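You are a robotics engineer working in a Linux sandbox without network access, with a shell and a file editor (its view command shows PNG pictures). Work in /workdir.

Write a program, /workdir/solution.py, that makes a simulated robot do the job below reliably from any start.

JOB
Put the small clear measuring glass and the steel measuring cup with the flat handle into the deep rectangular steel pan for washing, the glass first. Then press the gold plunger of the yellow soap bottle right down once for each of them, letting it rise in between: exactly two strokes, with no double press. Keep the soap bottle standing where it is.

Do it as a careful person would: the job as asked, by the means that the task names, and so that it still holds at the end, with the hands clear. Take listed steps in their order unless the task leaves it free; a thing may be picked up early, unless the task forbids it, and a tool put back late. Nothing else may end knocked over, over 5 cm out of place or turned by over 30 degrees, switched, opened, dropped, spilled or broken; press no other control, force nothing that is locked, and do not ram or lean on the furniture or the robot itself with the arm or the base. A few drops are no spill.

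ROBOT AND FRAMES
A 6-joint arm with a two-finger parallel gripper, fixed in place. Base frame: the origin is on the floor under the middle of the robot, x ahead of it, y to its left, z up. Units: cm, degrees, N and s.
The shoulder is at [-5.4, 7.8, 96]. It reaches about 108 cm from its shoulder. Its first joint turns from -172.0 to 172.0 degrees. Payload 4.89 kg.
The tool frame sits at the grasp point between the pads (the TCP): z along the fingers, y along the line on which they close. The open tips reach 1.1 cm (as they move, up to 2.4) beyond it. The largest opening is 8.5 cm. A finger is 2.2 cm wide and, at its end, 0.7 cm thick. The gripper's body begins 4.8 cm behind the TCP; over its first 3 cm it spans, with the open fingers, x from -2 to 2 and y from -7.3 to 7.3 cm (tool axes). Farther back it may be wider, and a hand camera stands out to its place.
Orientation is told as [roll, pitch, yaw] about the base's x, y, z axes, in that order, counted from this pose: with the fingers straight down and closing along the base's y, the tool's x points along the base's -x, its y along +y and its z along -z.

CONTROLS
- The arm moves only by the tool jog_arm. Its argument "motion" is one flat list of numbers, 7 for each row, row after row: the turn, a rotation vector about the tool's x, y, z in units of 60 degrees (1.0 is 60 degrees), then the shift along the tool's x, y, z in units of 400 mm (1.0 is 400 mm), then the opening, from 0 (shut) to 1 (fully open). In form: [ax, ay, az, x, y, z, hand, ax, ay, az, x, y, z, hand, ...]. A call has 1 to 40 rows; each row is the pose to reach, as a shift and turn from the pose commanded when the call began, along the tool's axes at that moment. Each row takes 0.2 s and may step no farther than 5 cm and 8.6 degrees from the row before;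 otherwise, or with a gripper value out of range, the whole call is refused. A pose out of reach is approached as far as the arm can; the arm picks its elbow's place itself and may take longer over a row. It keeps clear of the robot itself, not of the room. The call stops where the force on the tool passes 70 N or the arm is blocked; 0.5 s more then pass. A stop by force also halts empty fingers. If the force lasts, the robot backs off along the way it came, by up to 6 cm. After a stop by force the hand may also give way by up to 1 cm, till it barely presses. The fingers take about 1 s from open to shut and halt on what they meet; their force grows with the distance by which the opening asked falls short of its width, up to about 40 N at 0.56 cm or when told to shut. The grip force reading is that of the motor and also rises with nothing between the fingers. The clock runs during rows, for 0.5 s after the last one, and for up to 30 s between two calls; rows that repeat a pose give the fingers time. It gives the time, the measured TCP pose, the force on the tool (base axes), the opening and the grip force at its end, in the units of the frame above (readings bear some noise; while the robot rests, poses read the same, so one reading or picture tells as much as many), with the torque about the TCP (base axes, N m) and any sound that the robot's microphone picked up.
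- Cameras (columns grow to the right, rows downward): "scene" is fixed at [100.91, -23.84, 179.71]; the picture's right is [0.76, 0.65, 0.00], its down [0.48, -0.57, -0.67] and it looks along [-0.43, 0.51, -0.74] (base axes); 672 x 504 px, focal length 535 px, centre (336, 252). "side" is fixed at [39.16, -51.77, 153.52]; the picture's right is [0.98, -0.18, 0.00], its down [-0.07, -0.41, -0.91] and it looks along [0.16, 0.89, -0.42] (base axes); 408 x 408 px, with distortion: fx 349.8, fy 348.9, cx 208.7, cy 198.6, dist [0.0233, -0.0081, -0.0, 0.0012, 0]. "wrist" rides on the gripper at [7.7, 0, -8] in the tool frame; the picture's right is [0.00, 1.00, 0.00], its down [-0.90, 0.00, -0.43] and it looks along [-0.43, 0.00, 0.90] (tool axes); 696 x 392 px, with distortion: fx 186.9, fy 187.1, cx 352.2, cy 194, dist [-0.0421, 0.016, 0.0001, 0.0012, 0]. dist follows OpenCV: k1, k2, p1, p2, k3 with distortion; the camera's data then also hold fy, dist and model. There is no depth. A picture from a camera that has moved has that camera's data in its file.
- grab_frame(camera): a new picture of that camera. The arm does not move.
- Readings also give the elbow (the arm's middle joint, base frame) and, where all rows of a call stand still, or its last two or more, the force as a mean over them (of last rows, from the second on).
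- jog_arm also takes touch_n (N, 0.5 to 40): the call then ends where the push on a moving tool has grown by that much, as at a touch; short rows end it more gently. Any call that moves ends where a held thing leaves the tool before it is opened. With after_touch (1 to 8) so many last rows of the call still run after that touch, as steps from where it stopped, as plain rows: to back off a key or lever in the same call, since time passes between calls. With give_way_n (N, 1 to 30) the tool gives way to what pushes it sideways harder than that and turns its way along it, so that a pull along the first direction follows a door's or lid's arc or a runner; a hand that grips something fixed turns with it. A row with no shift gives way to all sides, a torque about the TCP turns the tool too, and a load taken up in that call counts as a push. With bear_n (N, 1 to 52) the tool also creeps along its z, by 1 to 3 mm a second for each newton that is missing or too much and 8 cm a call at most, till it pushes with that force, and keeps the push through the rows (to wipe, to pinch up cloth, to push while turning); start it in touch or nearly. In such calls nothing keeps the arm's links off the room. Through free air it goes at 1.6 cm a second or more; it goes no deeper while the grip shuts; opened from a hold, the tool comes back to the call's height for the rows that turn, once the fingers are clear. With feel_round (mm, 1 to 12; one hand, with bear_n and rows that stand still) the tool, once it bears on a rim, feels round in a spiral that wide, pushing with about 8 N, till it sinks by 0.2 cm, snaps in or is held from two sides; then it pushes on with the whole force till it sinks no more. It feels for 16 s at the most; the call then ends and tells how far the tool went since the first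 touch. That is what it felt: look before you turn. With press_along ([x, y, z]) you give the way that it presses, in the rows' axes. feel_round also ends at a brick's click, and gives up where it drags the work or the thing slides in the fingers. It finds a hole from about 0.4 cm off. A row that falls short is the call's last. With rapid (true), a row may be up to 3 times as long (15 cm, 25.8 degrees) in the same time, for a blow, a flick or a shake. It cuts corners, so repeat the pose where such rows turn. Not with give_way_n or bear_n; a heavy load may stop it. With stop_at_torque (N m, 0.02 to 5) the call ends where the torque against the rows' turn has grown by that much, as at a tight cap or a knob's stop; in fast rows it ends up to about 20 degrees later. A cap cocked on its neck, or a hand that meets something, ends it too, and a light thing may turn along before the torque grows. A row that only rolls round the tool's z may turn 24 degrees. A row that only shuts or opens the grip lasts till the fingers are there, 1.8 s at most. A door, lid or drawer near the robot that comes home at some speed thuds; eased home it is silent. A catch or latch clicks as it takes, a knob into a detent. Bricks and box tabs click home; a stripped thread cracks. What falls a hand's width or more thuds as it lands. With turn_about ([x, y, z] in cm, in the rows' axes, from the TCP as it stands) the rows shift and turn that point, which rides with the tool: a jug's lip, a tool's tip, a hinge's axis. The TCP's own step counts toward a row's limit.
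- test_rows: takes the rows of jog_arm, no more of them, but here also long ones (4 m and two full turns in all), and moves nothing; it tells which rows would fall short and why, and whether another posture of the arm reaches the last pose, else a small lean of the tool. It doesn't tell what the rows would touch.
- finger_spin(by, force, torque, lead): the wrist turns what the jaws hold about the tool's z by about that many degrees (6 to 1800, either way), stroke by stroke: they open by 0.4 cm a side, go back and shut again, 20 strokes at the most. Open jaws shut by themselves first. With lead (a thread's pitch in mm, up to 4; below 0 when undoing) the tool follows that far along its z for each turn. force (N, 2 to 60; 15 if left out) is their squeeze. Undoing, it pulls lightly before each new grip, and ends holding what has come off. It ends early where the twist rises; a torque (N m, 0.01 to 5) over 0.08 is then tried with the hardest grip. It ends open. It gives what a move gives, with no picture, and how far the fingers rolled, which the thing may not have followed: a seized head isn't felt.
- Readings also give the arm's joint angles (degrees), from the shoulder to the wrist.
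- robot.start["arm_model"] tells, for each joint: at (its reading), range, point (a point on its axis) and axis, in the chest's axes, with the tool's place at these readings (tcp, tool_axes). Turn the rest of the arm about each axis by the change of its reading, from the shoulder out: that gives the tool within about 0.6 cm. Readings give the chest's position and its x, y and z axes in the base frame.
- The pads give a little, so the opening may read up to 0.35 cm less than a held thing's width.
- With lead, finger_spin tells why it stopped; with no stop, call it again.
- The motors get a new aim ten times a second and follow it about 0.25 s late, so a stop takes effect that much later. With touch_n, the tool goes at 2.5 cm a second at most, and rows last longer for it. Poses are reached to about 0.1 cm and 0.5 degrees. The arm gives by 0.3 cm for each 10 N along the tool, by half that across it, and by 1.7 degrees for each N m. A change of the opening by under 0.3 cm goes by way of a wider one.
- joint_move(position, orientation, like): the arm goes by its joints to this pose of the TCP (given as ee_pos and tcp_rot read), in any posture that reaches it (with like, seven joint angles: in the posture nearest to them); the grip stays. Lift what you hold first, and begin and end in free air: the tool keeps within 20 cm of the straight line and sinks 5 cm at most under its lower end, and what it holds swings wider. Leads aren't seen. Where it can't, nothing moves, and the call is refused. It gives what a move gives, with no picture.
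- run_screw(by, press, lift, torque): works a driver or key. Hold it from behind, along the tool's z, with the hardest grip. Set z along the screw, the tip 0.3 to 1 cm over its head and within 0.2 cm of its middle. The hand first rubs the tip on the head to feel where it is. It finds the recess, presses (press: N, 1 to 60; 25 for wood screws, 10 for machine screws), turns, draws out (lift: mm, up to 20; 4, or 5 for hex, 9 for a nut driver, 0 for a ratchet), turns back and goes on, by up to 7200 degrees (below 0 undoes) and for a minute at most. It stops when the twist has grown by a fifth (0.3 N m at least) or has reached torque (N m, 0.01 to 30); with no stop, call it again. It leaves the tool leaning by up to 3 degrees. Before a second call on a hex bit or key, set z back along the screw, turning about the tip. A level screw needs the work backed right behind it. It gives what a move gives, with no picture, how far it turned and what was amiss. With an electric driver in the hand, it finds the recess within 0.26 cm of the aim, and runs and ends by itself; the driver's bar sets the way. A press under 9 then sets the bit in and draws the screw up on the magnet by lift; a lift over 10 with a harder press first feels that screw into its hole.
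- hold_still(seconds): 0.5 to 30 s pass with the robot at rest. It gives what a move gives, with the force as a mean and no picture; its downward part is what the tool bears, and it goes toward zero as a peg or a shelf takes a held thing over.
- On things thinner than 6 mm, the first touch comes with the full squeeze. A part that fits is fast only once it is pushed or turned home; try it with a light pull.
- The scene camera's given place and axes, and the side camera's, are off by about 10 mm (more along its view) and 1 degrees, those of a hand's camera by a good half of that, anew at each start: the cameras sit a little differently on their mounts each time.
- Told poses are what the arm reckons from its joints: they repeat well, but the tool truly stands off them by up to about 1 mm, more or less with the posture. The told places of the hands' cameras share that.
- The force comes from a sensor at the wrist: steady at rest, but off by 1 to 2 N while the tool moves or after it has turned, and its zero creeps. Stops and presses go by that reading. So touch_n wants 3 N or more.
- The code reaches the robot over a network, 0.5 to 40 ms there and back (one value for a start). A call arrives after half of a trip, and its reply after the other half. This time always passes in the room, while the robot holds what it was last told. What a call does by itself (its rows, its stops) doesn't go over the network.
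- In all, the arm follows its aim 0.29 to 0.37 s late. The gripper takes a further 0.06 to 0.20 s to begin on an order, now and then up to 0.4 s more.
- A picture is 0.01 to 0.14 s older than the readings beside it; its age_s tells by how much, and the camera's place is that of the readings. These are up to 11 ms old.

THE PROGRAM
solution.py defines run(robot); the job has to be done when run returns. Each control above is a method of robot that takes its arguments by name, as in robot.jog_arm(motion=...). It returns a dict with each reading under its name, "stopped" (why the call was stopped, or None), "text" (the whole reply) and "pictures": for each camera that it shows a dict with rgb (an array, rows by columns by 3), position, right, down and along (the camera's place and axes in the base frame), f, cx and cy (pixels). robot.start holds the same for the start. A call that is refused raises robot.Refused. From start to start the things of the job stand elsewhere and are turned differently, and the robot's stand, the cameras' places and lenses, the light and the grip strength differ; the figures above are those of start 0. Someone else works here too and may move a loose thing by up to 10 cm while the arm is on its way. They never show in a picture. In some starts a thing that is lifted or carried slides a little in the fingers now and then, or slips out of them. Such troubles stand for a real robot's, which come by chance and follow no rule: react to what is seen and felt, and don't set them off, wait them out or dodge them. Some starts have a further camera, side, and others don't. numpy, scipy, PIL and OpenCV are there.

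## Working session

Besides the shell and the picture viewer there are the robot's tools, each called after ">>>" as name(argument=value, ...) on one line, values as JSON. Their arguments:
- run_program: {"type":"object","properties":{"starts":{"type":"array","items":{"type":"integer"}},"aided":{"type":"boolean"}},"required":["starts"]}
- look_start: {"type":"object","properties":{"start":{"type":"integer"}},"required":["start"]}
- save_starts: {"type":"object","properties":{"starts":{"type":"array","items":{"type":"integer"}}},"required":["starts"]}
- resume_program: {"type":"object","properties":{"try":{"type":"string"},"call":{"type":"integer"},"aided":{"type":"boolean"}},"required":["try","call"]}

Start 0 reads:
time_s: 0.0
ee_pos: [14.36, 36.07, 127.7]
tcp_rot: [0.0, 0.0, 0.0]
ft_force: [0.0, 0.0, 0.0]
torque: [0.0, 0.0, 0.0]
finger_gap: 8.51
grasp_force: 0.1
joint angles: [55.7, -16.0, 0.0, 83.4, 67.5, 90.0, 55.7]
elbow: [-1.2, -9.28, 136.89]
chest position: [-0.02, 0.02, 96.0]
chest axes: [[1.0, 0.0004, 0.0], [-0.0004, 1.0, 0.0], [0.0, 0.0, 1.0]]
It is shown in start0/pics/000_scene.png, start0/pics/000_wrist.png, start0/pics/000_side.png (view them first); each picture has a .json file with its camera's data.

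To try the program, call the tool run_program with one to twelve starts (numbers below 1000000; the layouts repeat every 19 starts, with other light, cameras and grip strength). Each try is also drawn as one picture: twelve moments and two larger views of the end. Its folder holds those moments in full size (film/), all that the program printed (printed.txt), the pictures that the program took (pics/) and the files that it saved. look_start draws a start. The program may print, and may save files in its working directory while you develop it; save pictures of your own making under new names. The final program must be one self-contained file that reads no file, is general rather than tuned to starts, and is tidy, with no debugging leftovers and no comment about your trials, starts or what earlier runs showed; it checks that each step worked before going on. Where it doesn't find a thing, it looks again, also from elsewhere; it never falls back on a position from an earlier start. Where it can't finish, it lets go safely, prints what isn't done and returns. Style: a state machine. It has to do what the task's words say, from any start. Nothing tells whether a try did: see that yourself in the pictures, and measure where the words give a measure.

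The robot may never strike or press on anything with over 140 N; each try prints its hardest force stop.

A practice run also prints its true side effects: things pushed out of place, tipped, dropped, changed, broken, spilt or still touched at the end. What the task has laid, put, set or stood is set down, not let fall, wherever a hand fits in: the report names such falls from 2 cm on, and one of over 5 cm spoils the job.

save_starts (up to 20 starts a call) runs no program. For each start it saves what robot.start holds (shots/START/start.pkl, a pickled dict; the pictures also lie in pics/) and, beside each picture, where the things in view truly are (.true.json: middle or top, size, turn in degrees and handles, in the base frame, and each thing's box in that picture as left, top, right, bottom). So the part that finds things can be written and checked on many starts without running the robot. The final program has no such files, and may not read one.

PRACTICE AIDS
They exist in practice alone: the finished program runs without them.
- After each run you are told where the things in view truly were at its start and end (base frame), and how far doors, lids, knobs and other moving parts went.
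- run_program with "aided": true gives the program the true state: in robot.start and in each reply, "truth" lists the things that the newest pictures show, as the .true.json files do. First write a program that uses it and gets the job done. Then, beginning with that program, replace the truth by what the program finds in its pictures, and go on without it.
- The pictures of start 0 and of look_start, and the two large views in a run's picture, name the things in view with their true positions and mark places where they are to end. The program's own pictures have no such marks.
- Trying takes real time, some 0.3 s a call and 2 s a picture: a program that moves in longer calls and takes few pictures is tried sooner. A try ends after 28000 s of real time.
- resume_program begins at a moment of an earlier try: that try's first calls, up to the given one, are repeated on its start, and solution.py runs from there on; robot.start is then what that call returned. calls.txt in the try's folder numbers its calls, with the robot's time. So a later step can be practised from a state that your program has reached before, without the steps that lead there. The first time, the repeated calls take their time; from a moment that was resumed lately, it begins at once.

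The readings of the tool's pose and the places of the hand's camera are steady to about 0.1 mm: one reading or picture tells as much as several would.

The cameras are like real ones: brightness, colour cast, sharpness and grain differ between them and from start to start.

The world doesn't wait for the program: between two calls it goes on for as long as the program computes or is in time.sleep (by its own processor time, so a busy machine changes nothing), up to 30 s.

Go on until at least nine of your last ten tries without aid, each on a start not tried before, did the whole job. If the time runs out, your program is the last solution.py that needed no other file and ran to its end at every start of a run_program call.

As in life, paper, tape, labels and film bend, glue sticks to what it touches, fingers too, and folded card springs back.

```bash
cd /workdir; ls -laR . | head -50; for f in start0/pics/*.json; do echo $f; cat $f; echo; done; nproc; free -g; python3 -c "import sys, numpy, scipy, cv2, PIL; print(sys.version, numpy.__version__, scipy.__version__, cv2.__version__, PIL.__version__)"; pip list 2>/dev/null
```

```text
.:
total 16
drwxr-xr-x  4 agent agent 4096 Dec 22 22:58 .
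drwxr-xr-x 22 root  root  4096 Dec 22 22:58 ..
drwxr-xr-x  2 agent agent 4096 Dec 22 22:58 pics
drwxr-xr-x  3 agent agent 4096 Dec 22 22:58 start0

./pics:
total 8
drwxr-xr-x 2 agent agent 4096 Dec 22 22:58 .
drwxr-xr-x 4 agent agent 4096 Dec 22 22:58 ..

./start0:
total 12
drwxr-xr-x 3 agent agent 4096 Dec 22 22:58 .
drwxr-xr-x 4 agent agent 4096 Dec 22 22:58 ..
drwxr-xr-x 2 agent agent 4096 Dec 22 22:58 pics

./start0/pics:
total 1020
drwxr-xr-x 2 agent agent   4096 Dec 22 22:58 .
drwxr-xr-x 3 agent agent   4096 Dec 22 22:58 ..
-rw-r--r-- 1 agent agent    193 Jan  1  1970 000_scene.json
-rw-r--r-- 1 agent agent 444488 Jan  1  1970 000_scene.png
-rw-r--r-- 1 agent agent    270 Jan  1  1970 000_side.json
-rw-r--r-- 1 agent agent 233672 Jan  1  1970 000_side.png
-rw-r--r-- 1 agent agent    269 Jan  1  1970 000_wrist.json
-rw-r--r-- 1 agent agent 339797 Jan  1  1970 000_wrist.png
start0/pics/000_scene.json
{"position": [100.91, -23.84, 179.71], "right": [0.7642, 0.645, 0.0], "down": [0.4773, -0.5655, -0.6726], "along": [-0.4338, 0.514, -0.74], "f": 535.4, "cx": 336.0, "cy": 252.0, "age_s": 0.068}
start0/pics/000_side.json
{"position": [39.16, -51.77, 153.52], "right": [0.984, -0.178, 0.0], "down": [-0.0745, -0.412, -0.9081], "along": [0.1616, 0.8936, -0.4187], "f": 349.8, "cx": 208.7, "cy": 198.6, "fy": 348.9, "dist": [0.0233, -0.0081, -0.0, 0.0012, 0], "model": "radial", "age_s": 0.099}
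start0/pics/000_wrist.json
{"position": [6.67, 35.94, 135.61], "right": [0.0003, 1.0, 0.0007], "down": [0.9028, -0.0005, 0.4301], "along": [0.4301, 0.0005, -0.9028], "f": 186.9, "cx": 352.2, "cy": 194.0, "fy": 187.1, "dist": [-0.0421, 0.016, 0.0001, 0.0012, 0], "model": "radial", "age_s": 0.044}
2
               total        used        free      shared  buff/cache   available
Mem:               3           0           3           0           0           3
Swap:              0           0           0
3.13.15 (main, Aug  5 2026, 12:25:43) [GCC 15.3.0] 2.3.5 1.16.1 4.12.0 12.3.0
```

View /workdir/start0/pics/000_scene.png

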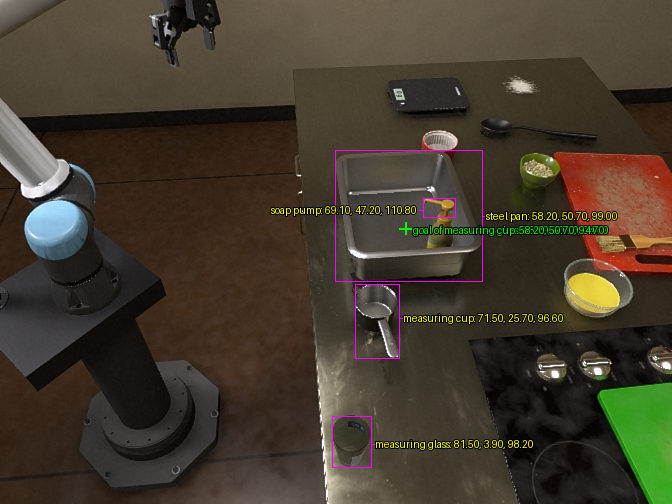

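View /workdir/start0/pics/000_wrist.png

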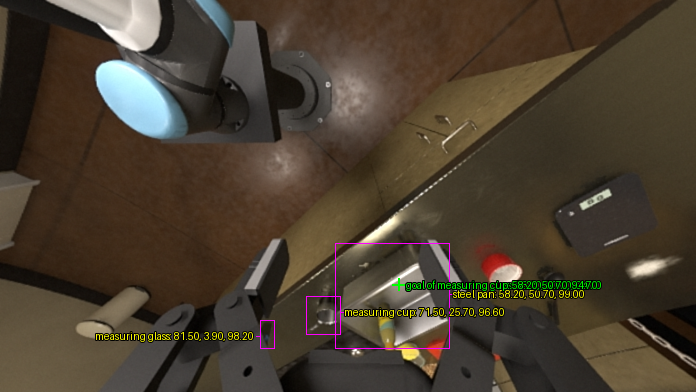

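View /workdir/start0/pics/000_side.png

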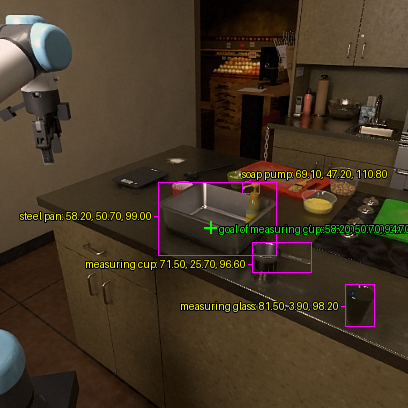

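>>> save_starts(starts=[0,1,2,3,4,5,6,7,8,9,10,11,12,13,14,15,16,17,18,19])

```text
shots/0: start.pkl, pics/000_scene.true.json, pics/000_wrist.true.json, pics/000_side.true.json
shots/1: start.pkl, pics/000_scene.true.json, pics/000_wrist.true.json, pics/000_side.true.json
shots/2: start.pkl, pics/000_scene.true.json, pics/000_wrist.true.json, pics/000_side.true.json
shots/3: start.pkl, pics/000_scene.true.json, pics/000_wrist.true.json, pics/000_side.true.json
shots/4: start.pkl, pics/000_scene.true.json, pics/000_wrist.true.json, pics/000_side.true.json
shots/5: start.pkl, pics/000_scene.true.json, pics/000_wrist.true.json, pics/000_side.true.json
shots/6: start.pkl, pics/000_scene.true.json, pics/000_wrist.true.json, pics/000_side.true.json
shots/7: start.pkl, pics/000_scene.true.json, pics/000_wrist.true.json, pics/000_side.true.json
shots/8: start.pkl, pics/000_scene.true.json, pics/000_wrist.true.json, pics/000_side.true.json
shots/9: start.pkl, pics/000_scene.true.json, pics/000_wrist.true.json, pics/000_side.true.json
shots/10: start.pkl, pics/000_scene.true.json, pics/000_wrist.true.json, pics/000_side.true.json
shots/11: start.pkl, pics/000_scene.true.json, pics/000_wrist.true.json, pics/000_side.true.json
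shots/12: start.pkl, pics/000_scene.true.json, pics/000_wrist.true.json, pics/000_side.true.json
shots/13: start.pkl, pics/000_scene.true.json, pics/000_wrist.true.json, pics/000_side.true.json
shots/14: start.pkl, pics/000_scene.true.json, pics/000_wrist.true.json, pics/000_side.true.json
shots/15: start.pkl, pics/000_scene.true.json, pics/000_wrist.true.json, pics/000_side.true.json
shots/16: start.pkl, pics/000_scene.true.json, pics/000_wrist.true.json, pics/000_side.true.json
shots/17: start.pkl, pics/000_scene.true.json, pics/000_wrist.true.json, pics/000_side.true.json
shots/18: start.pkl, pics/000_scene.true.json, pics/000_wrist.true.json, pics/000_side.true.json
shots/19: start.pkl, pics/000_scene.true.json, pics/000_wrist.true.json, pics/000_side.true.json
```

```bash
cd /workdir; ls -R shots/0; cat shots/0/pics/000_scene.true.json; echo; python3 -c "
import pickle
d=pickle.load(open('shots/0/start.pkl','rb'))
for k,v in d.items():
    if k=='pictures':
        for c,p in v.items(): print(c,{a:(b.shape if hasattr(b,'shape') else b) for a,b in p.items()})
    else: print(k,repr(v))
"
```

```text
shots/0:
pics
start.pkl

shots/0/pics:
000_scene.json
000_scene.png
000_scene.true.json
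000_side.json
000_side.png
000_side.true.json
000_wrist.json
000_wrist.png
000_wrist.true.json
{"time_s": 0.0, "things": [{"name": "measuring glass", "centre": [81.5, 3.9, 98.2], "size": [5.8, 5.7, 8.3], "yaw": -167.0, "tilt": 0, "foot_top_z": [94.0, 102.3], "box": [332, 416, 371, 467]}, {"name": "steel pan", "centre": [58.2, 50.7, 99.0], "size": [32.5, 26.5, 10.0], "yaw": -45.0, "tilt": 0, "foot_top_z": [94.0, 104.0], "box": [335, 150, 482, 281]}, {"name": "measuring cup", "centre": [71.5, 25.7, 96.6], "size": [16.5, 7.8, 5.2], "yaw": -38.0, "tilt": 0, "foot_top_z": [94.0, 99.2], "handles": [[75.3, 22.7, 99.0]], "box": [355, 284, 399, 358]}, {"name": "soap pump", "centre": [69.1, 47.2, 110.8], "handles": [[69.9, 47.5, 111.5]], "moves": "slides", "axis": [0.0, 0.0, -1.0], "now": -0.0, "shut_open": [0.0, 1.2], "box": [423, 198, 455, 217]}]}
stopped None
text 'time_s: 0.0\nee_pos: [14.36, 36.07, 127.7]\ntcp_rot: [0.0, 0.0, 0.0]\nft_force: [0.0, 0.0, 0.0]\ntorque: [0.0, 0.0, 0.0]\nfinger_gap: 8.51\ngrasp_force: 0.1\njoint angles: [55.7, -16.0, 0.0, 83.4, 67.5, 90.0, 55.7]\nelbow: [-1.2, -9.28, 136.89]\nchest position: [-0.02, 0.02, 96.0]\nchest axes: [[1.0, 0.0004, 0.0], [-0.0004, 1.0, 0.0], [0.0, 0.0, 1.0]]'
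time_s 0.0
ee_pos [14.36, 36.07, 127.7]
tcp_rot [0.0, 0.0, 0.0]
ft_force [0.0, 0.0, 0.0]
torque [0.0, 0.0, 0.0]
finger_gap 8.51
grasp_force 0.1
joint angles [55.7, -16.0, 0.0, 83.4, 67.5, 90.0, 55.7]
elbow [-1.2, -9.28, 136.89]
chest position [-0.02, 0.02, 96.0]
chest axes [[1.0, 0.0004, 0.0], [-0.0004, 1.0, 0.0], [0.0, 0.0, 1.0]]
scene {'position': (3,), 'right': (3,), 'down': (3,), 'along': (3,), 'f': 535.4, 'cx': 336.0, 'cy': 252.0, 'age_s': 0.068, 'rgb': (504, 672, 3)}
wrist {'position': (3,), 'right': (3,), 'down': (3,), 'along': (3,), 'f': 186.9, 'cx': 352.2, 'cy': 194.0, 'fy': 187.1, 'dist': (5,), 'model': 'radial', 'age_s': 0.044, 'rgb': (392, 696, 3)}
side {'position': (3,), 'right': (3,), 'down': (3,), 'along': (3,), 'f': 349.8, 'cx': 208.7, 'cy': 198.6, 'fy': 348.9, 'dist': (5,), 'model': 'radial', 'age_s': 0.099, 'rgb': (408, 408, 3)}
arm_model {'at': [55.68, -15.99, 0.0, 83.43, 67.46, 89.99, 55.7], 'range': [[-170.0, 170.0], [-95.0, 112.0], [0.0, 0.0], [2.0, 164.0], [-66.0, 273.0], [-170.0, 170.0], [-175.0, 175.0]], 'point': [[6.0, 0.0, 0.0], [-5.4, 7.78, 0.0], [-5.4, 7.78, 0.0], [-1.18, -9.27, 40.86], [19.23, 20.62, 55.9], [8.74, 27.78, 55.9], [14.38, 36.05, 45.9]], 'axis': [[0.0, 0.0, 1.0], [-0.8259, 0.5639, 0.0], [0.0, 0.0, 0.0], [-0.8259, 0.5639, 0.0], [0.8259, -0.5639, 0.0], [-0.5639, -0.8259, -0.0004], [0.0001, 0.0004, -1.0]], 'slides': [False, False, False, False, False, False, False], 'tcp': [14.39, 36.05, 31.7], 'tool_axes': [[-1.0, 0.0005, -0.0001], [0.0005, 1.0, 0.0004], [0.0001, 0.0004, -1.0]]}
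```

```bash
cd /workdir; python3 -c "
import pickle,json,glob
import numpy as np
for s in range(20):
    d=pickle.load(open(f'shots/{s}/start.pkl','rb'))
    T={}
    for f in glob.glob(f'shots/{s}/pics/*.true.json'):
        for t in json.load(open(f))['things']: T[t['name']]=t
    print(s,d['ee_pos'],d['tcp_rot'],d['chest position'],d['joint angles'],{c:(p['rgb'].shape,p['f']) for c,p in d['pictures'].items()})
    print('    scene',d['pictures']['scene']['position'],d['pictures']['scene']['along'], 'side', d['pictures']['side']['position'] if 'side' in d['pictures'] else None)
    for n,t in T.items():
        print('    ',n,t['centre'],t.get('size'),t.get('yaw'),t.get('foot_top_z'),t.get('handles'),t.get('shut_open'))
"
python3 -c "
from PIL import Image
for k in range(2):
  for cam in ['scene']:
    ims=[Image.open(f'/workdir/shots/{s}/pics/000_{cam}.png') for s in range(k*10,k*10+10)]
    W=max(i.width for i in ims);H=max(i.height for i in ims)
    o=Image.new('RGB',(W*3,H*4))
    for j,i in enumerate(ims): o.paste(i,((j%3)*W,(j//3)*H))
    o.save(f'/workdir/pics/m_{cam}_{k}.png')
"
```

```text
0 [14.36, 36.07, 127.7] [0.0, 0.0, 0.0] [-0.02, 0.02, 96.0] [55.7, -16.0, 0.0, 83.4, 67.5, 90.0, 55.7] {'scene': ((504, 672, 3), 535.4), 'wrist': ((392, 696, 3), 186.9), 'side': ((408, 408, 3), 349.8)}
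    scene [100.91 -23.84 179.71] [-0.4338  0.514  -0.74  ] side [ 39.16 -51.77 153.52]
     measuring glass [81.5, 3.9, 98.2] [5.8, 5.7, 8.3] -167.0 [94.0, 102.3] None None
     steel pan [58.2, 50.7, 99.0] [32.5, 26.5, 10.0] -45.0 [94.0, 104.0] None None
     measuring cup [71.5, 25.7, 96.6] [16.5, 7.8, 5.2] -38.0 [94.0, 99.2] [[75.3, 22.7, 99.0]] None
     soap pump [69.1, 47.2, 110.8] None None None [[69.9, 47.5, 111.5]] [0.0, 1.2]
1 [35.91, 14.65, 135.13] [0.0, 0.0, 0.1] [0.01, -0.01, 96.0] [2.3, -15.9, 0.0, 70.9, 55.0, 90.0, 2.3] {'scene': ((504, 672, 3), 582.8), 'wrist': ((392, 696, 3), 186.9), 'side': ((408, 408, 3), 451.8)}
    scene [ -5.89  73.35 159.29] [ 0.6879 -0.4777 -0.5464] side [ 87.73 -33.51 138.29]
     measuring glass [59.0, 21.9, 98.2] [5.8, 5.7, 8.3] -150.0 [94.0, 102.3] None None
     steel pan [55.6, 55.6, 99.0] [32.5, 26.5, 10.0] -45.0 [94.0, 104.0] None None
     measuring cup [72.5, 27.9, 96.6] [16.5, 7.8, 5.2] -45.0 [94.0, 99.2] [[75.9, 24.5, 99.0]] None
     soap pump [66.5, 52.1, 110.8] None None None [[67.2, 52.4, 111.5]] [0.0, 1.2]
2 [31.65, 22.38, 133.08] [-0.2, 0.1, 0.1] [-0.01, -0.0, 96.02] [18.0, -16.4, 0.0, 74.8, 58.2, 90.2, 17.9] {'scene': ((504, 672, 3), 441.5), 'wrist': ((392, 696, 3), 186.9), 'side': ((408, 408, 3), 456.6)}
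    scene [ 99.71  -4.31 192.08] [-0.4151  0.2941 -0.8609] side [116.97 -38.08 136.35]
     measuring glass [89.5, 4.1, 98.2] [5.8, 5.7, 8.3] -65.0 [94.0, 102.3] None None
     steel pan [48.3, 53.5, 99.0] [32.5, 26.5, 10.0] -45.0 [94.0, 104.0] None None
     measuring cup [72.1, 26.1, 96.6] [16.5, 7.8, 5.2] -76.0 [94.0, 99.2] [[73.2, 21.4, 99.0]] None
     soap pump [59.2, 50.1, 110.8] None None None [[59.9, 50.4, 111.5]] [0.0, 1.2]
3 [38.01, -8.03, 133.03] [0.0, -0.1, -0.1] [0.01, -0.01, 96.0] [-38.1, -18.0, 0.0, 75.9, 58.0, 90.0, -38.0] {'scene': ((504, 672, 3), 553.4), 'wrist': ((392, 696, 3), 186.9), 'side': ((408, 408, 3), 435.1)}
    scene [102.92  49.44 195.27] [-0.4386 -0.3462 -0.8294] side [126.98 -42.12 142.43]
     measuring glass [99.2, 8.2, 98.2] [5.8, 5.7, 8.3] -110.0 [94.0, 102.3] None None
     steel pan [53.9, 46.8, 99.0] [32.5, 26.5, 10.0] -45.0 [94.0, 104.0] None None
     measuring cup [78.9, 27.1, 96.6] [16.5, 7.8, 5.2] -4.0 [94.0, 99.2] [[83.8, 26.7, 99.0]] None
     soap pump [64.8, 43.4, 110.8] None None None [[65.5, 43.7, 111.5]] [0.0, 1.2]
4 [42.74, 11.37, 127.73] [0.1, 0.0, 0.0] [-0.01, -0.0, 96.0] [-3.3, -14.1, 0.0, 82.1, 68.0, 89.9, -3.3] {'scene': ((504, 672, 3), 530.7), 'wrist': ((392, 696, 3), 186.9), 'side': ((408, 408, 3), 414.4)}
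    scene [106.66 -28.18 172.55] [-0.4711  0.5492 -0.6902] side [ 52.3  -54.64 151.79]
     measuring glass [94.5, 9.9, 98.2] [5.8, 5.7, 8.3] -96.0 [94.0, 102.3] None None
     steel pan [59.2, 42.6, 99.0] [32.5, 26.5, 10.0] -45.0 [94.0, 104.0] None None
     measuring cup [80.6, 24.4, 96.6] [16.5, 7.8, 5.2] 45.0 [94.0, 99.2] [[84.1, 27.8, 99.0]] None
     soap pump [70.1, 39.1, 110.8] None None None [[70.9, 39.4, 111.5]] [0.0, 1.2]
5 [38.72, -2.3, 134.3] [0.0, 0.0, 0.0] [-0.0, -0.01, 96.0] [-28.1, -17.2, 0.0, 73.2, 56.0, 90.0, -28.1] {'scene': ((504, 672, 3), 500.4), 'wrist': ((392, 696, 3), 186.9), 'side': ((408, 408, 3), 351.1)}
    scene [113.66  20.21 189.16] [-0.5027  0.0653 -0.862 ] side [ 90.88 -51.7  148.89]
     measuring glass [96.7, 23.5, 98.2] [5.8, 5.7, 8.3] -31.0 [94.0, 102.3] None None
     steel pan [64.9, 51.1, 99.0] [32.5, 26.5, 10.0] -45.0 [94.0, 104.0] None None
     measuring cup [86.3, 32.8, 96.6] [16.5, 7.8, 5.2] 45.0 [94.0, 99.2] [[89.7, 36.3, 99.0]] None
     soap pump [75.8, 47.6, 110.8] None None None [[76.6, 47.9, 111.5]] [0.0, 1.2]
6 [23.32, 30.97, 134.78] [0.0, 0.0, -0.1] [0.0, 0.0, 96.01] [38.5, -13.4, 0.0, 69.9, 56.5, 90.0, 38.7] {'scene': ((504, 672, 3), 619.7), 'wrist': ((392, 696, 3), 186.9), 'side': ((408, 408, 3), 420.8)}
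    scene [ 75.29  75.68 192.93] [-0.2109 -0.5053 -0.8368] side [136.49   2.38 155.29]
     measuring glass [88.2, 2.3, 98.2] [5.8, 5.7, 8.3] 20.0 [94.0, 102.3] None None
     steel pan [44.0, 51.1, 99.0] [32.5, 26.5, 10.0] -45.0 [94.0, 104.0] None None
     measuring cup [64.1, 33.9, 96.6] [16.5, 7.8, 5.2] 30.0 [94.0, 99.2] [[68.3, 36.3, 99.0]] None
     soap pump [54.9, 47.6, 110.8] None None None [[55.6, 47.9, 111.5]] [0.0, 1.2]
7 [46.91, 9.07, 127.67] [0.0, 0.0, -0.1] [0.0, 0.01, 95.99] [-6.2, -9.4, 0.0, 78.6, 69.2, 90.0, -6.1] {'scene': ((504, 672, 3), 617.2), 'wrist': ((392, 696, 3), 186.9), 'side': ((408, 408, 3), 556.1)}
    scene [ 96.39  -5.96 186.11] [-0.3698  0.3939 -0.8415] side [ 85.01 -75.99 164.8 ]
     measuring glass [78.8, 12.3, 98.2] [5.8, 5.7, 8.3] 94.0 [94.0, 102.3] None None
     steel pan [68.4, 47.6, 99.0] [32.5, 26.5, 10.0] -45.0 [94.0, 104.0] None None
     measuring cup [89.7, 29.4, 96.6] [16.5, 7.8, 5.2] 45.0 [94.0, 99.2] [[93.2, 32.8, 99.0]] None
     soap pump [79.3, 44.2, 110.8] None None None [[80.0, 44.4, 111.5]] [0.0, 1.2]
8 [47.24, 3.83, 127.69] [0.0, 0.0, 0.0] [0.0, 0.0, 95.99] [-13.6, -10.0, 0.0, 79.0, 69.0, 90.0, -13.6] {'scene': ((504, 672, 3), 492.2), 'wrist': ((392, 696, 3), 186.9), 'side': ((408, 408, 3), 499.5)}
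    scene [ 95.83 -14.91 191.9 ] [-0.3717  0.3935 -0.8409] side [  1.82  94.69 137.15]
     measuring glass [96.4, 11.9, 98.2] [5.8, 5.7, 8.3] -140.0 [94.0, 102.3] None None
     steel pan [48.5, 48.5, 99.0] [32.5, 26.5, 10.0] -45.0 [94.0, 104.0] None None
     measuring cup [65.8, 18.8, 96.6] [16.5, 7.8, 5.2] -101.0 [94.0, 99.2] [[64.8, 14.0, 99.0]] None
     soap pump [59.4, 45.1, 110.8] None None None [[60.2, 45.3, 111.5]] [0.0, 1.2]
9 [18.98, 33.86, 134.67] [0.1, 0.0, 0.0] [-0.01, -0.01, 96.0] [47.3, -12.5, 0.0, 69.5, 57.0, 90.0, 47.3] {'scene': ((504, 672, 3), 654.0), 'wrist': ((392, 696, 3), 186.9), 'side': ((408, 408, 3), 422.5)}
    scene [145.84   5.52 207.12] [-0.6553  0.2086 -0.726 ] side [106.43 102.46 150.76]
     measuring glass [90.9, 16.5, 98.2] [5.8, 5.7, 8.3] -38.0 [94.0, 102.3] None None
     steel pan [60.3, 55.6, 99.0] [32.5, 26.5, 10.0] -45.0 [94.0, 104.0] None None
     measuring cup [77.5, 32.9, 96.6] [16.5, 7.8, 5.2] -66.0 [94.0, 99.2] [[79.5, 28.4, 99.0]] None
     soap pump [71.2, 52.2, 110.8] None None None [[72.0, 52.5, 111.5]] [0.0, 1.2]
10 [25.83, 28.94, 133.63] [0.0, 0.0, 0.1] [-0.01, -0.01, 96.0] [33.1, -14.7, 0.0, 72.8, 58.0, 90.0, 33.0] {'scene': ((504, 672, 3), 548.7), 'wrist': ((392, 696, 3), 186.9), 'side': ((408, 408, 3), 437.3)}
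    scene [133.45 -15.11 166.83] [-0.7227  0.3545 -0.5934] side [ 75.53 -62.67 144.67]
     measuring glass [87.2, -2.7, 98.2] [5.8, 5.7, 8.3] -104.0 [94.0, 102.3] None None
     steel pan [68.6, 40.3, 99.0] [32.5, 26.5, 10.0] -45.0 [94.0, 104.0] None None
     measuring cup [90.0, 22.1, 96.6] [16.5, 7.8, 5.2] 45.0 [94.0, 99.2] [[93.4, 25.6, 99.0]] None
     soap pump [79.5, 36.9, 110.8] None None None [[80.2, 37.2, 111.5]] [0.0, 1.2]
11 [36.97, -11.77, 134.61] [0.0, 0.0, 0.0] [0.01, -0.02, 96.0] [-44.7, -16.5, 0.0, 72.3, 55.8, 90.0, -44.7] {'scene': ((504, 672, 3), 511.8), 'wrist': ((392, 696, 3), 186.9), 'side': ((408, 408, 3), 556.1)}
    scene [ 88.13 -57.43 171.12] [-0.3116  0.7183 -0.6221] side [ 104.64 -138.79  172.82]
     measuring glass [93.9, -9.7, 98.2] [5.8, 5.7, 8.3] 96.0 [94.0, 102.3] None None
     steel pan [57.3, 44.6, 99.0] [32.5, 26.5, 10.0] -45.0 [94.0, 104.0] None None
     measuring cup [78.6, 26.4, 96.6] [16.5, 7.8, 5.2] 45.0 [94.0, 99.2] [[82.1, 29.8, 99.0]] None
     soap pump [68.2, 41.1, 110.8] None None None [[68.9, 41.4, 111.5]] [0.0, 1.2]
12 [38.76, 1.49, 135.35] [0.0, 0.0, 0.1] [-0.02, 0.0, 96.01] [-21.5, -16.4, 0.0, 70.9, 54.5, 90.0, -21.6] {'scene': ((504, 672, 3), 486.5), 'wrist': ((392, 696, 3), 186.9), 'side': ((408, 408, 3), 380.4)}
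    scene [124.58  20.85 178.19] [-0.6529  0.0469 -0.756 ] side [ 94.05 -49.06 153.78]
     measuring glass [94.2, 22.9, 98.2] [5.8, 5.7, 8.3] -97.0 [94.0, 102.3] None None
     steel pan [54.6, 47.6, 99.0] [32.5, 26.5, 10.0] -45.0 [94.0, 104.0] None None
     measuring cup [70.9, 25.6, 96.6] [16.5, 7.8, 5.2] 156.0 [94.0, 99.2] [[66.5, 27.6, 99.0]] None
     soap pump [65.5, 44.2, 110.8] None None None [[66.3, 44.4, 111.5]] [0.0, 1.2]
13 [30.76, 23.68, 127.67] [0.1, 0.0, 0.0] [-0.0, 0.01, 96.01] [20.6, -19.7, 0.0, 85.8, 66.1, 89.9, 20.7] {'scene': ((504, 672, 3), 677.5), 'wrist': ((392, 696, 3), 186.9), 'side': ((408, 408, 3), 459.1)}
    scene [ 73.96  -8.56 183.17] [-0.2544  0.5402 -0.8022] side [118.    -6.87 143.56]
     measuring glass [70.0, 23.9, 98.2] [5.8, 5.7, 8.3] 121.0 [94.0, 102.3] None None
     steel pan [56.5, 52.4, 99.0] [32.5, 26.5, 10.0] -45.0 [94.0, 104.0] None None
     measuring cup [77.9, 34.2, 96.6] [16.5, 7.8, 5.2] 45.0 [94.0, 99.2] [[81.3, 37.7, 99.0]] None
     soap pump [67.4, 49.0, 110.8] None None None [[68.1, 49.2, 111.5]] [0.0, 1.2]
14 [38.07, 7.52, 133.66] [0.0, 0.0, 0.0] [-0.0, -0.01, 96.0] [-10.8, -17.5, 0.0, 74.5, 57.0, 90.0, -10.8] {'scene': ((504, 672, 3), 545.5), 'wrist': ((392, 696, 3), 186.9), 'side': ((408, 408, 3), 466.4)}
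    scene [ 96.89 -32.56 168.44] [-0.4124  0.6321 -0.656 ] side [124.53  66.18 150.63]
     measuring glass [84.4, 5.3, 98.2] [5.8, 5.7, 8.3] 111.0 [94.0, 102.3] None None
     steel pan [65.2, 43.7, 99.0] [32.5, 26.5, 10.0] -45.0 [94.0, 104.0] None None
     measuring cup [86.6, 25.5, 96.6] [16.5, 7.8, 5.2] 45.0 [94.0, 99.2] [[90.0, 29.0, 99.0]] None
     soap pump [76.1, 40.3, 110.8] None None None [[76.8, 40.5, 111.5]] [0.0, 1.2]
15 [24.76, 29.91, 132.32] [-0.1, 0.0, 0.0] [0.01, 0.01, 96.01] [35.6, -15.4, 0.0, 75.5, 60.1, 90.1, 35.6] {'scene': ((504, 672, 3), 686.3), 'wrist': ((392, 696, 3), 186.9), 'side': ((408, 408, 3), 556.1)}
    scene [ 46.17 -28.25 172.26] [ 0.0764  0.7952 -0.6015] side [130.81 -50.77 149.88]
     measuring glass [80.0, 26.6, 98.2] [5.8, 5.7, 8.3] -4.0 [94.0, 102.3] None None
     steel pan [53.0, 55.9, 99.0] [32.5, 26.5, 10.0] -45.0 [94.0, 104.0] None None
     measuring cup [83.3, 43.5, 96.6] [16.5, 7.8, 5.2] 142.0 [94.0, 99.2] [[79.5, 46.5, 99.0]] None
     soap pump [63.9, 52.4, 110.8] None None None [[64.7, 52.7, 111.5]] [0.0, 1.2]
16 [38.03, 7.63, 136.72] [0.0, 0.0, 0.0] [-0.0, 0.02, 96.01] [-10.6, -15.0, 0.0, 67.5, 52.5, 90.0, -10.6] {'scene': ((504, 672, 3), 597.9), 'wrist': ((392, 696, 3), 186.9), 'side': ((408, 408, 3), 543.2)}
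    scene [105.93 -32.29 165.19] [-0.4955  0.6232 -0.605 ] side [ 48.65 -56.19 139.53]
     measuring glass [80.9, 6.1, 98.2] [5.8, 5.7, 8.3] -1.0 [94.0, 102.3] None None
     steel pan [67.9, 41.0, 99.0] [32.5, 26.5, 10.0] -45.0 [94.0, 104.0] None None
     measuring cup [89.2, 22.8, 96.6] [16.5, 7.8, 5.2] 45.0 [94.0, 99.2] [[92.7, 26.3, 99.0]] None
     soap pump [78.8, 37.6, 110.8] None None None [[79.5, 37.9, 111.5]] [0.0, 1.2]
17 [18.0, 34.4, 133.73] [0.0, 0.0, 0.0] [-0.0, -0.01, 96.0] [49.2, -13.0, 0.0, 71.4, 58.4, 90.0, 49.2] {'scene': ((504, 672, 3), 509.4), 'wrist': ((392, 696, 3), 186.9), 'side': ((408, 408, 3), 376.7)}
    scene [ 78.37 -47.15 181.05] [-0.2139  0.6555 -0.7243] side [108.26  93.73 137.58]
     measuring glass [87.3, -9.4, 98.2] [5.8, 5.7, 8.3] 115.0 [94.0, 102.3] None None
     steel pan [47.9, 40.8, 99.0] [32.5, 26.5, 10.0] -45.0 [94.0, 104.0] None None
     measuring cup [73.5, 26.1, 96.6] [16.5, 7.8, 5.2] 171.0 [94.0, 99.2] [[68.7, 26.9, 99.0]] None
     soap pump [58.8, 37.3, 110.8] None None None [[59.5, 37.6, 111.5]] [0.0, 1.2]
18 [44.81, -15.5, 127.71] [0.0, -0.1, 0.0] [0.01, -0.0, 96.0] [-40.5, -9.6, 0.0, 78.6, 69.1, 89.9, -40.5] {'scene': ((504, 672, 3), 577.5), 'wrist': ((392, 696, 3), 186.9), 'side': ((408, 408, 3), 419.9)}
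    scene [  2.69  61.73 169.03] [ 0.5692 -0.4488 -0.6889] side [ 87.32 -51.74 140.5 ]
     measuring glass [79.8, 4.0, 98.2] [5.8, 5.7, 8.3] 71.0 [94.0, 102.3] None None
     steel pan [55.2, 46.6, 99.0] [32.5, 26.5, 10.0] -45.0 [94.0, 104.0] None None
     measuring cup [66.9, 23.2, 96.6] [16.5, 7.8, 5.2] -134.0 [94.0, 99.2] [[63.5, 19.7, 99.0]] None
     soap pump [66.1, 43.2, 110.8] None None None [[66.9, 43.4, 111.5]] [0.0, 1.2]
19 [36.75, -12.57, 130.95] [0.0, 0.0, 0.2] [-0.02, -0.01, 96.01] [-46.1, -19.1, 0.0, 80.1, 61.0, 90.0, -46.2] {'scene': ((504, 672, 3), 486.7), 'wrist': ((392, 696, 3), 186.9), 'side': ((408, 408, 3), 353.3)}
    scene [ 84.65  76.1  174.57] [-0.3255 -0.6107 -0.7218] side [122.45 -26.91 130.87]
     measuring glass [81.5, 3.9, 98.2] [5.8, 5.7, 8.3] -167.0 [94.0, 102.3] None None
     steel pan [58.2, 50.7, 99.0] [32.5, 26.5, 10.0] -45.0 [94.0, 104.0] None None
     measuring cup [71.5, 25.7, 96.6] [16.5, 7.8, 5.2] -38.0 [94.0, 99.2] [[75.3, 22.7, 99.0]] None
     soap pump [69.1, 47.2, 110.8] None None None [[69.9, 47.5, 111.5]] [0.0, 1.2]
```

View /workdir/pics/m_scene_0.png

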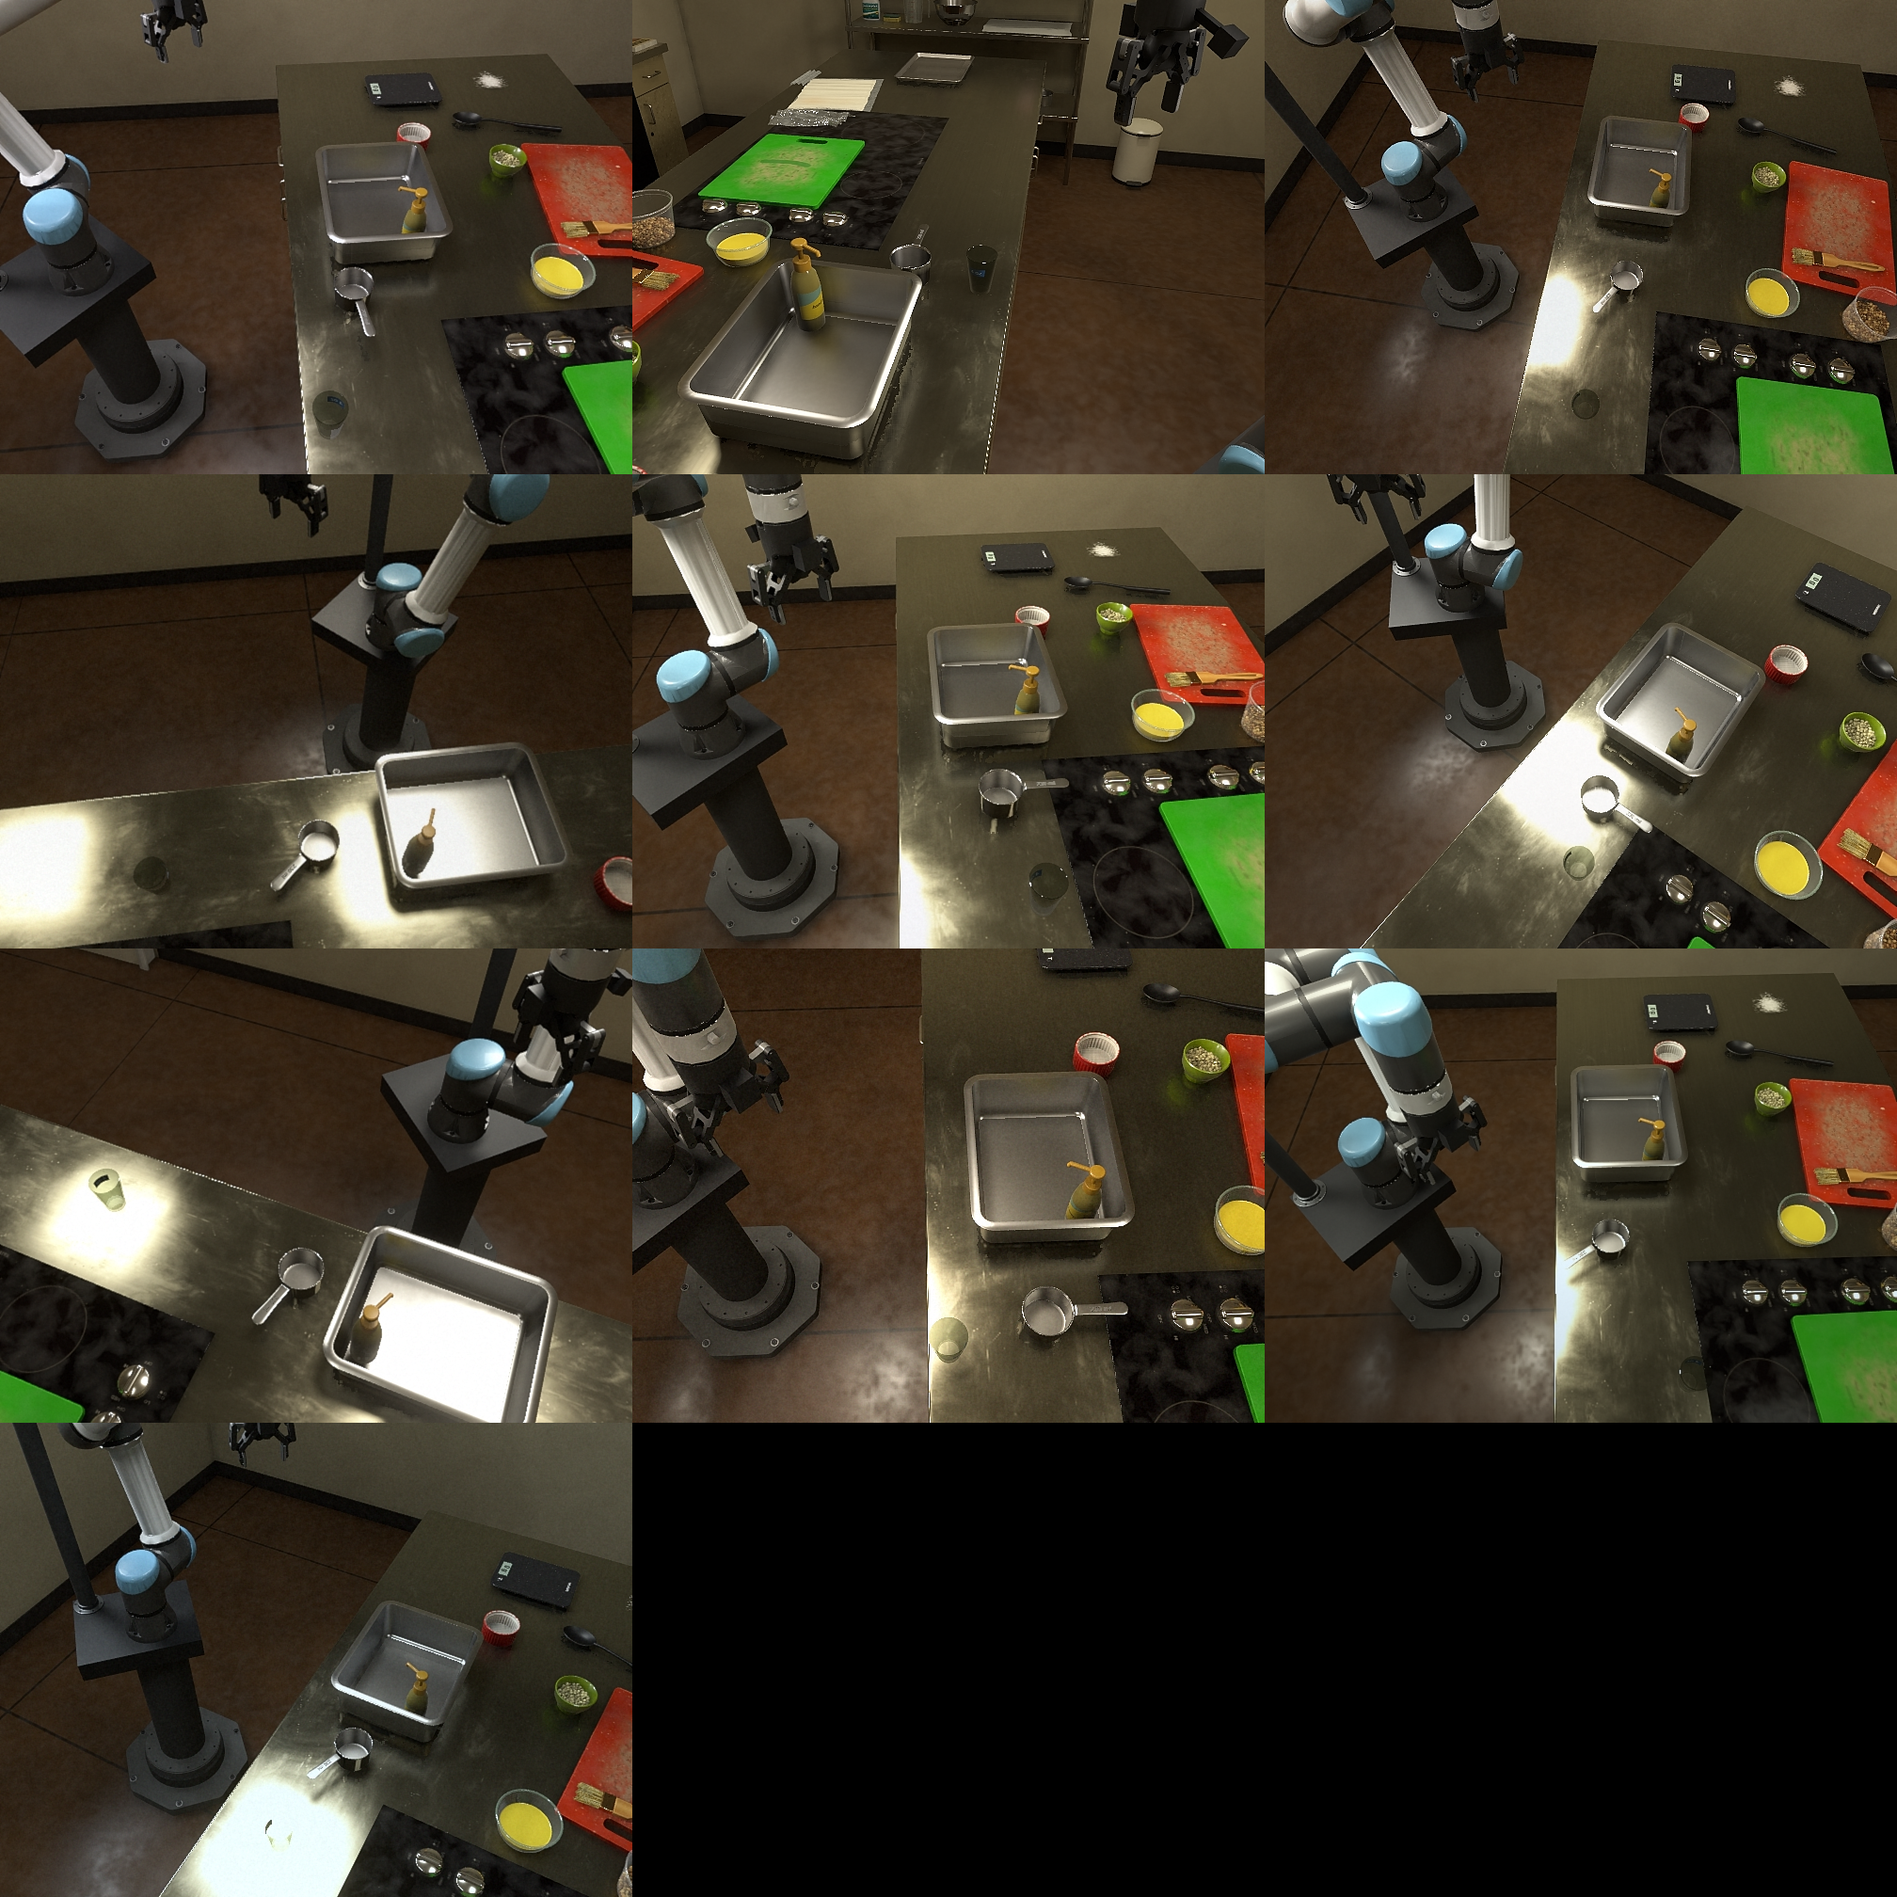

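View /workdir/pics/m_scene_1.png

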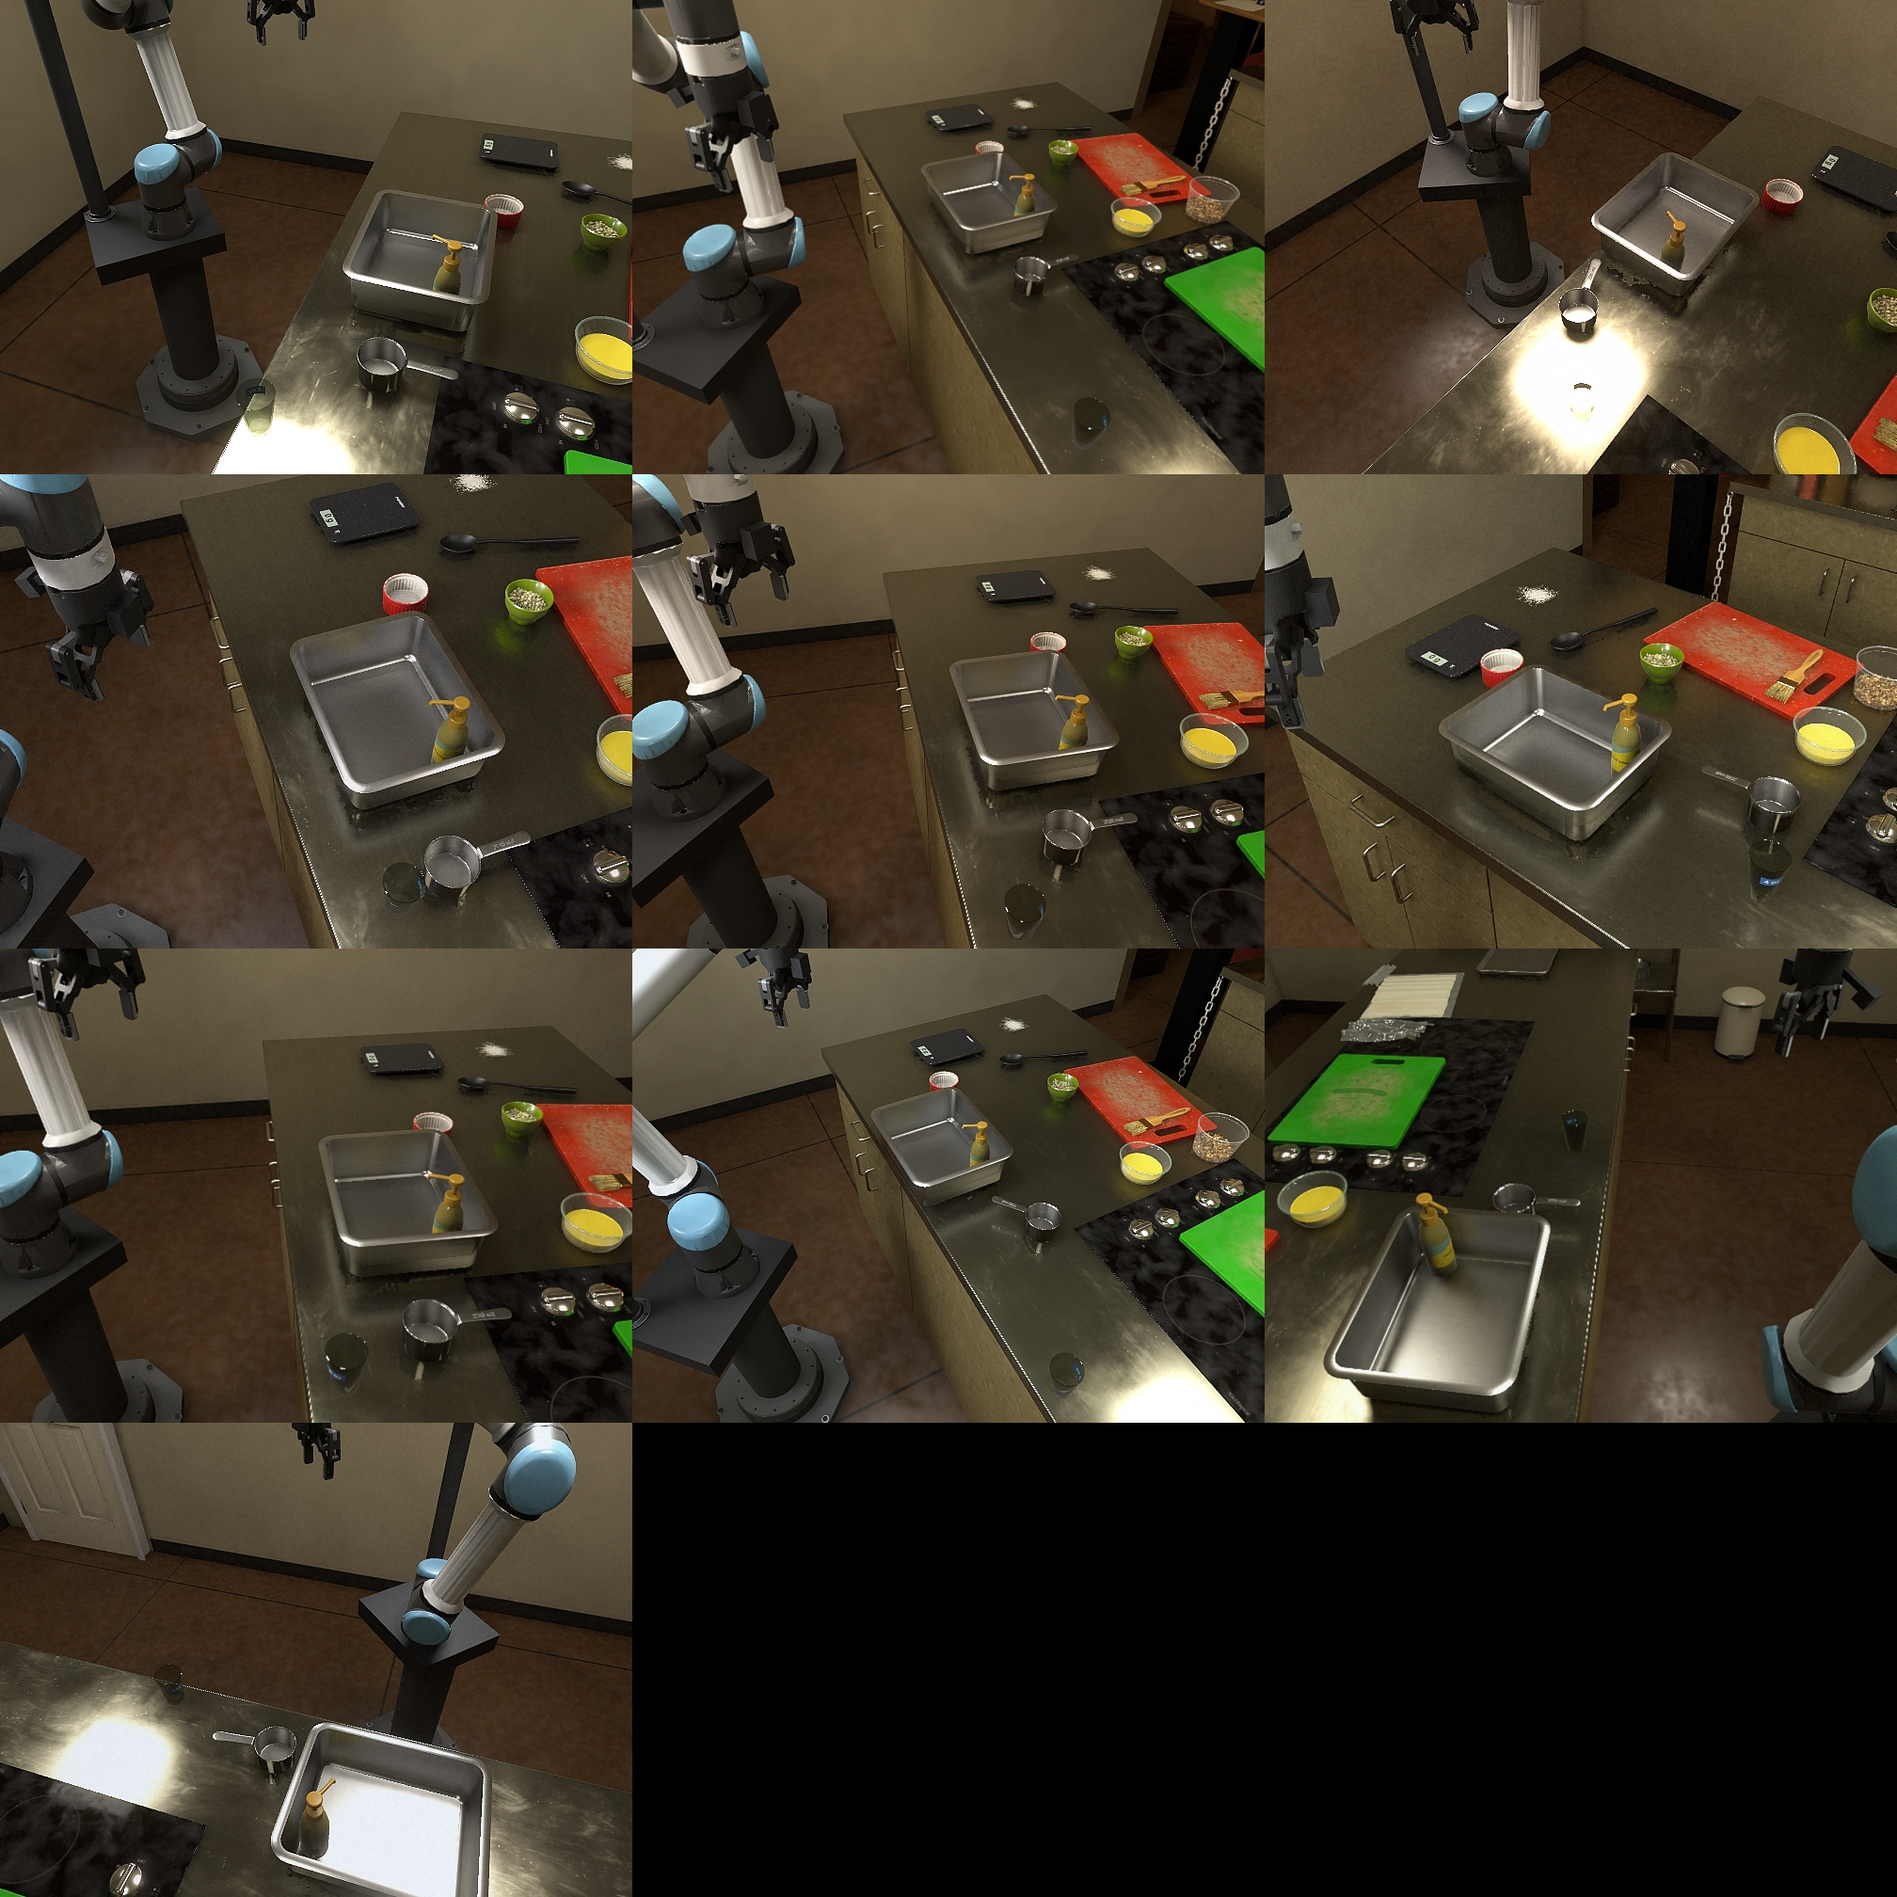

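```bash
cd /workdir; python3 -c "
from PIL import Image
ims=[Image.open(f'/workdir/shots/{s}/pics/000_side.png') for s in range(20)]
W=408;H=408
o=Image.new('RGB',(W*5,H*4))
for j,i in enumerate(ims): o.paste(i,((j%5)*W,(j//5)*H))
o.save(f'/workdir/pics/m_side.png')
"
```

```text
(no output)
```

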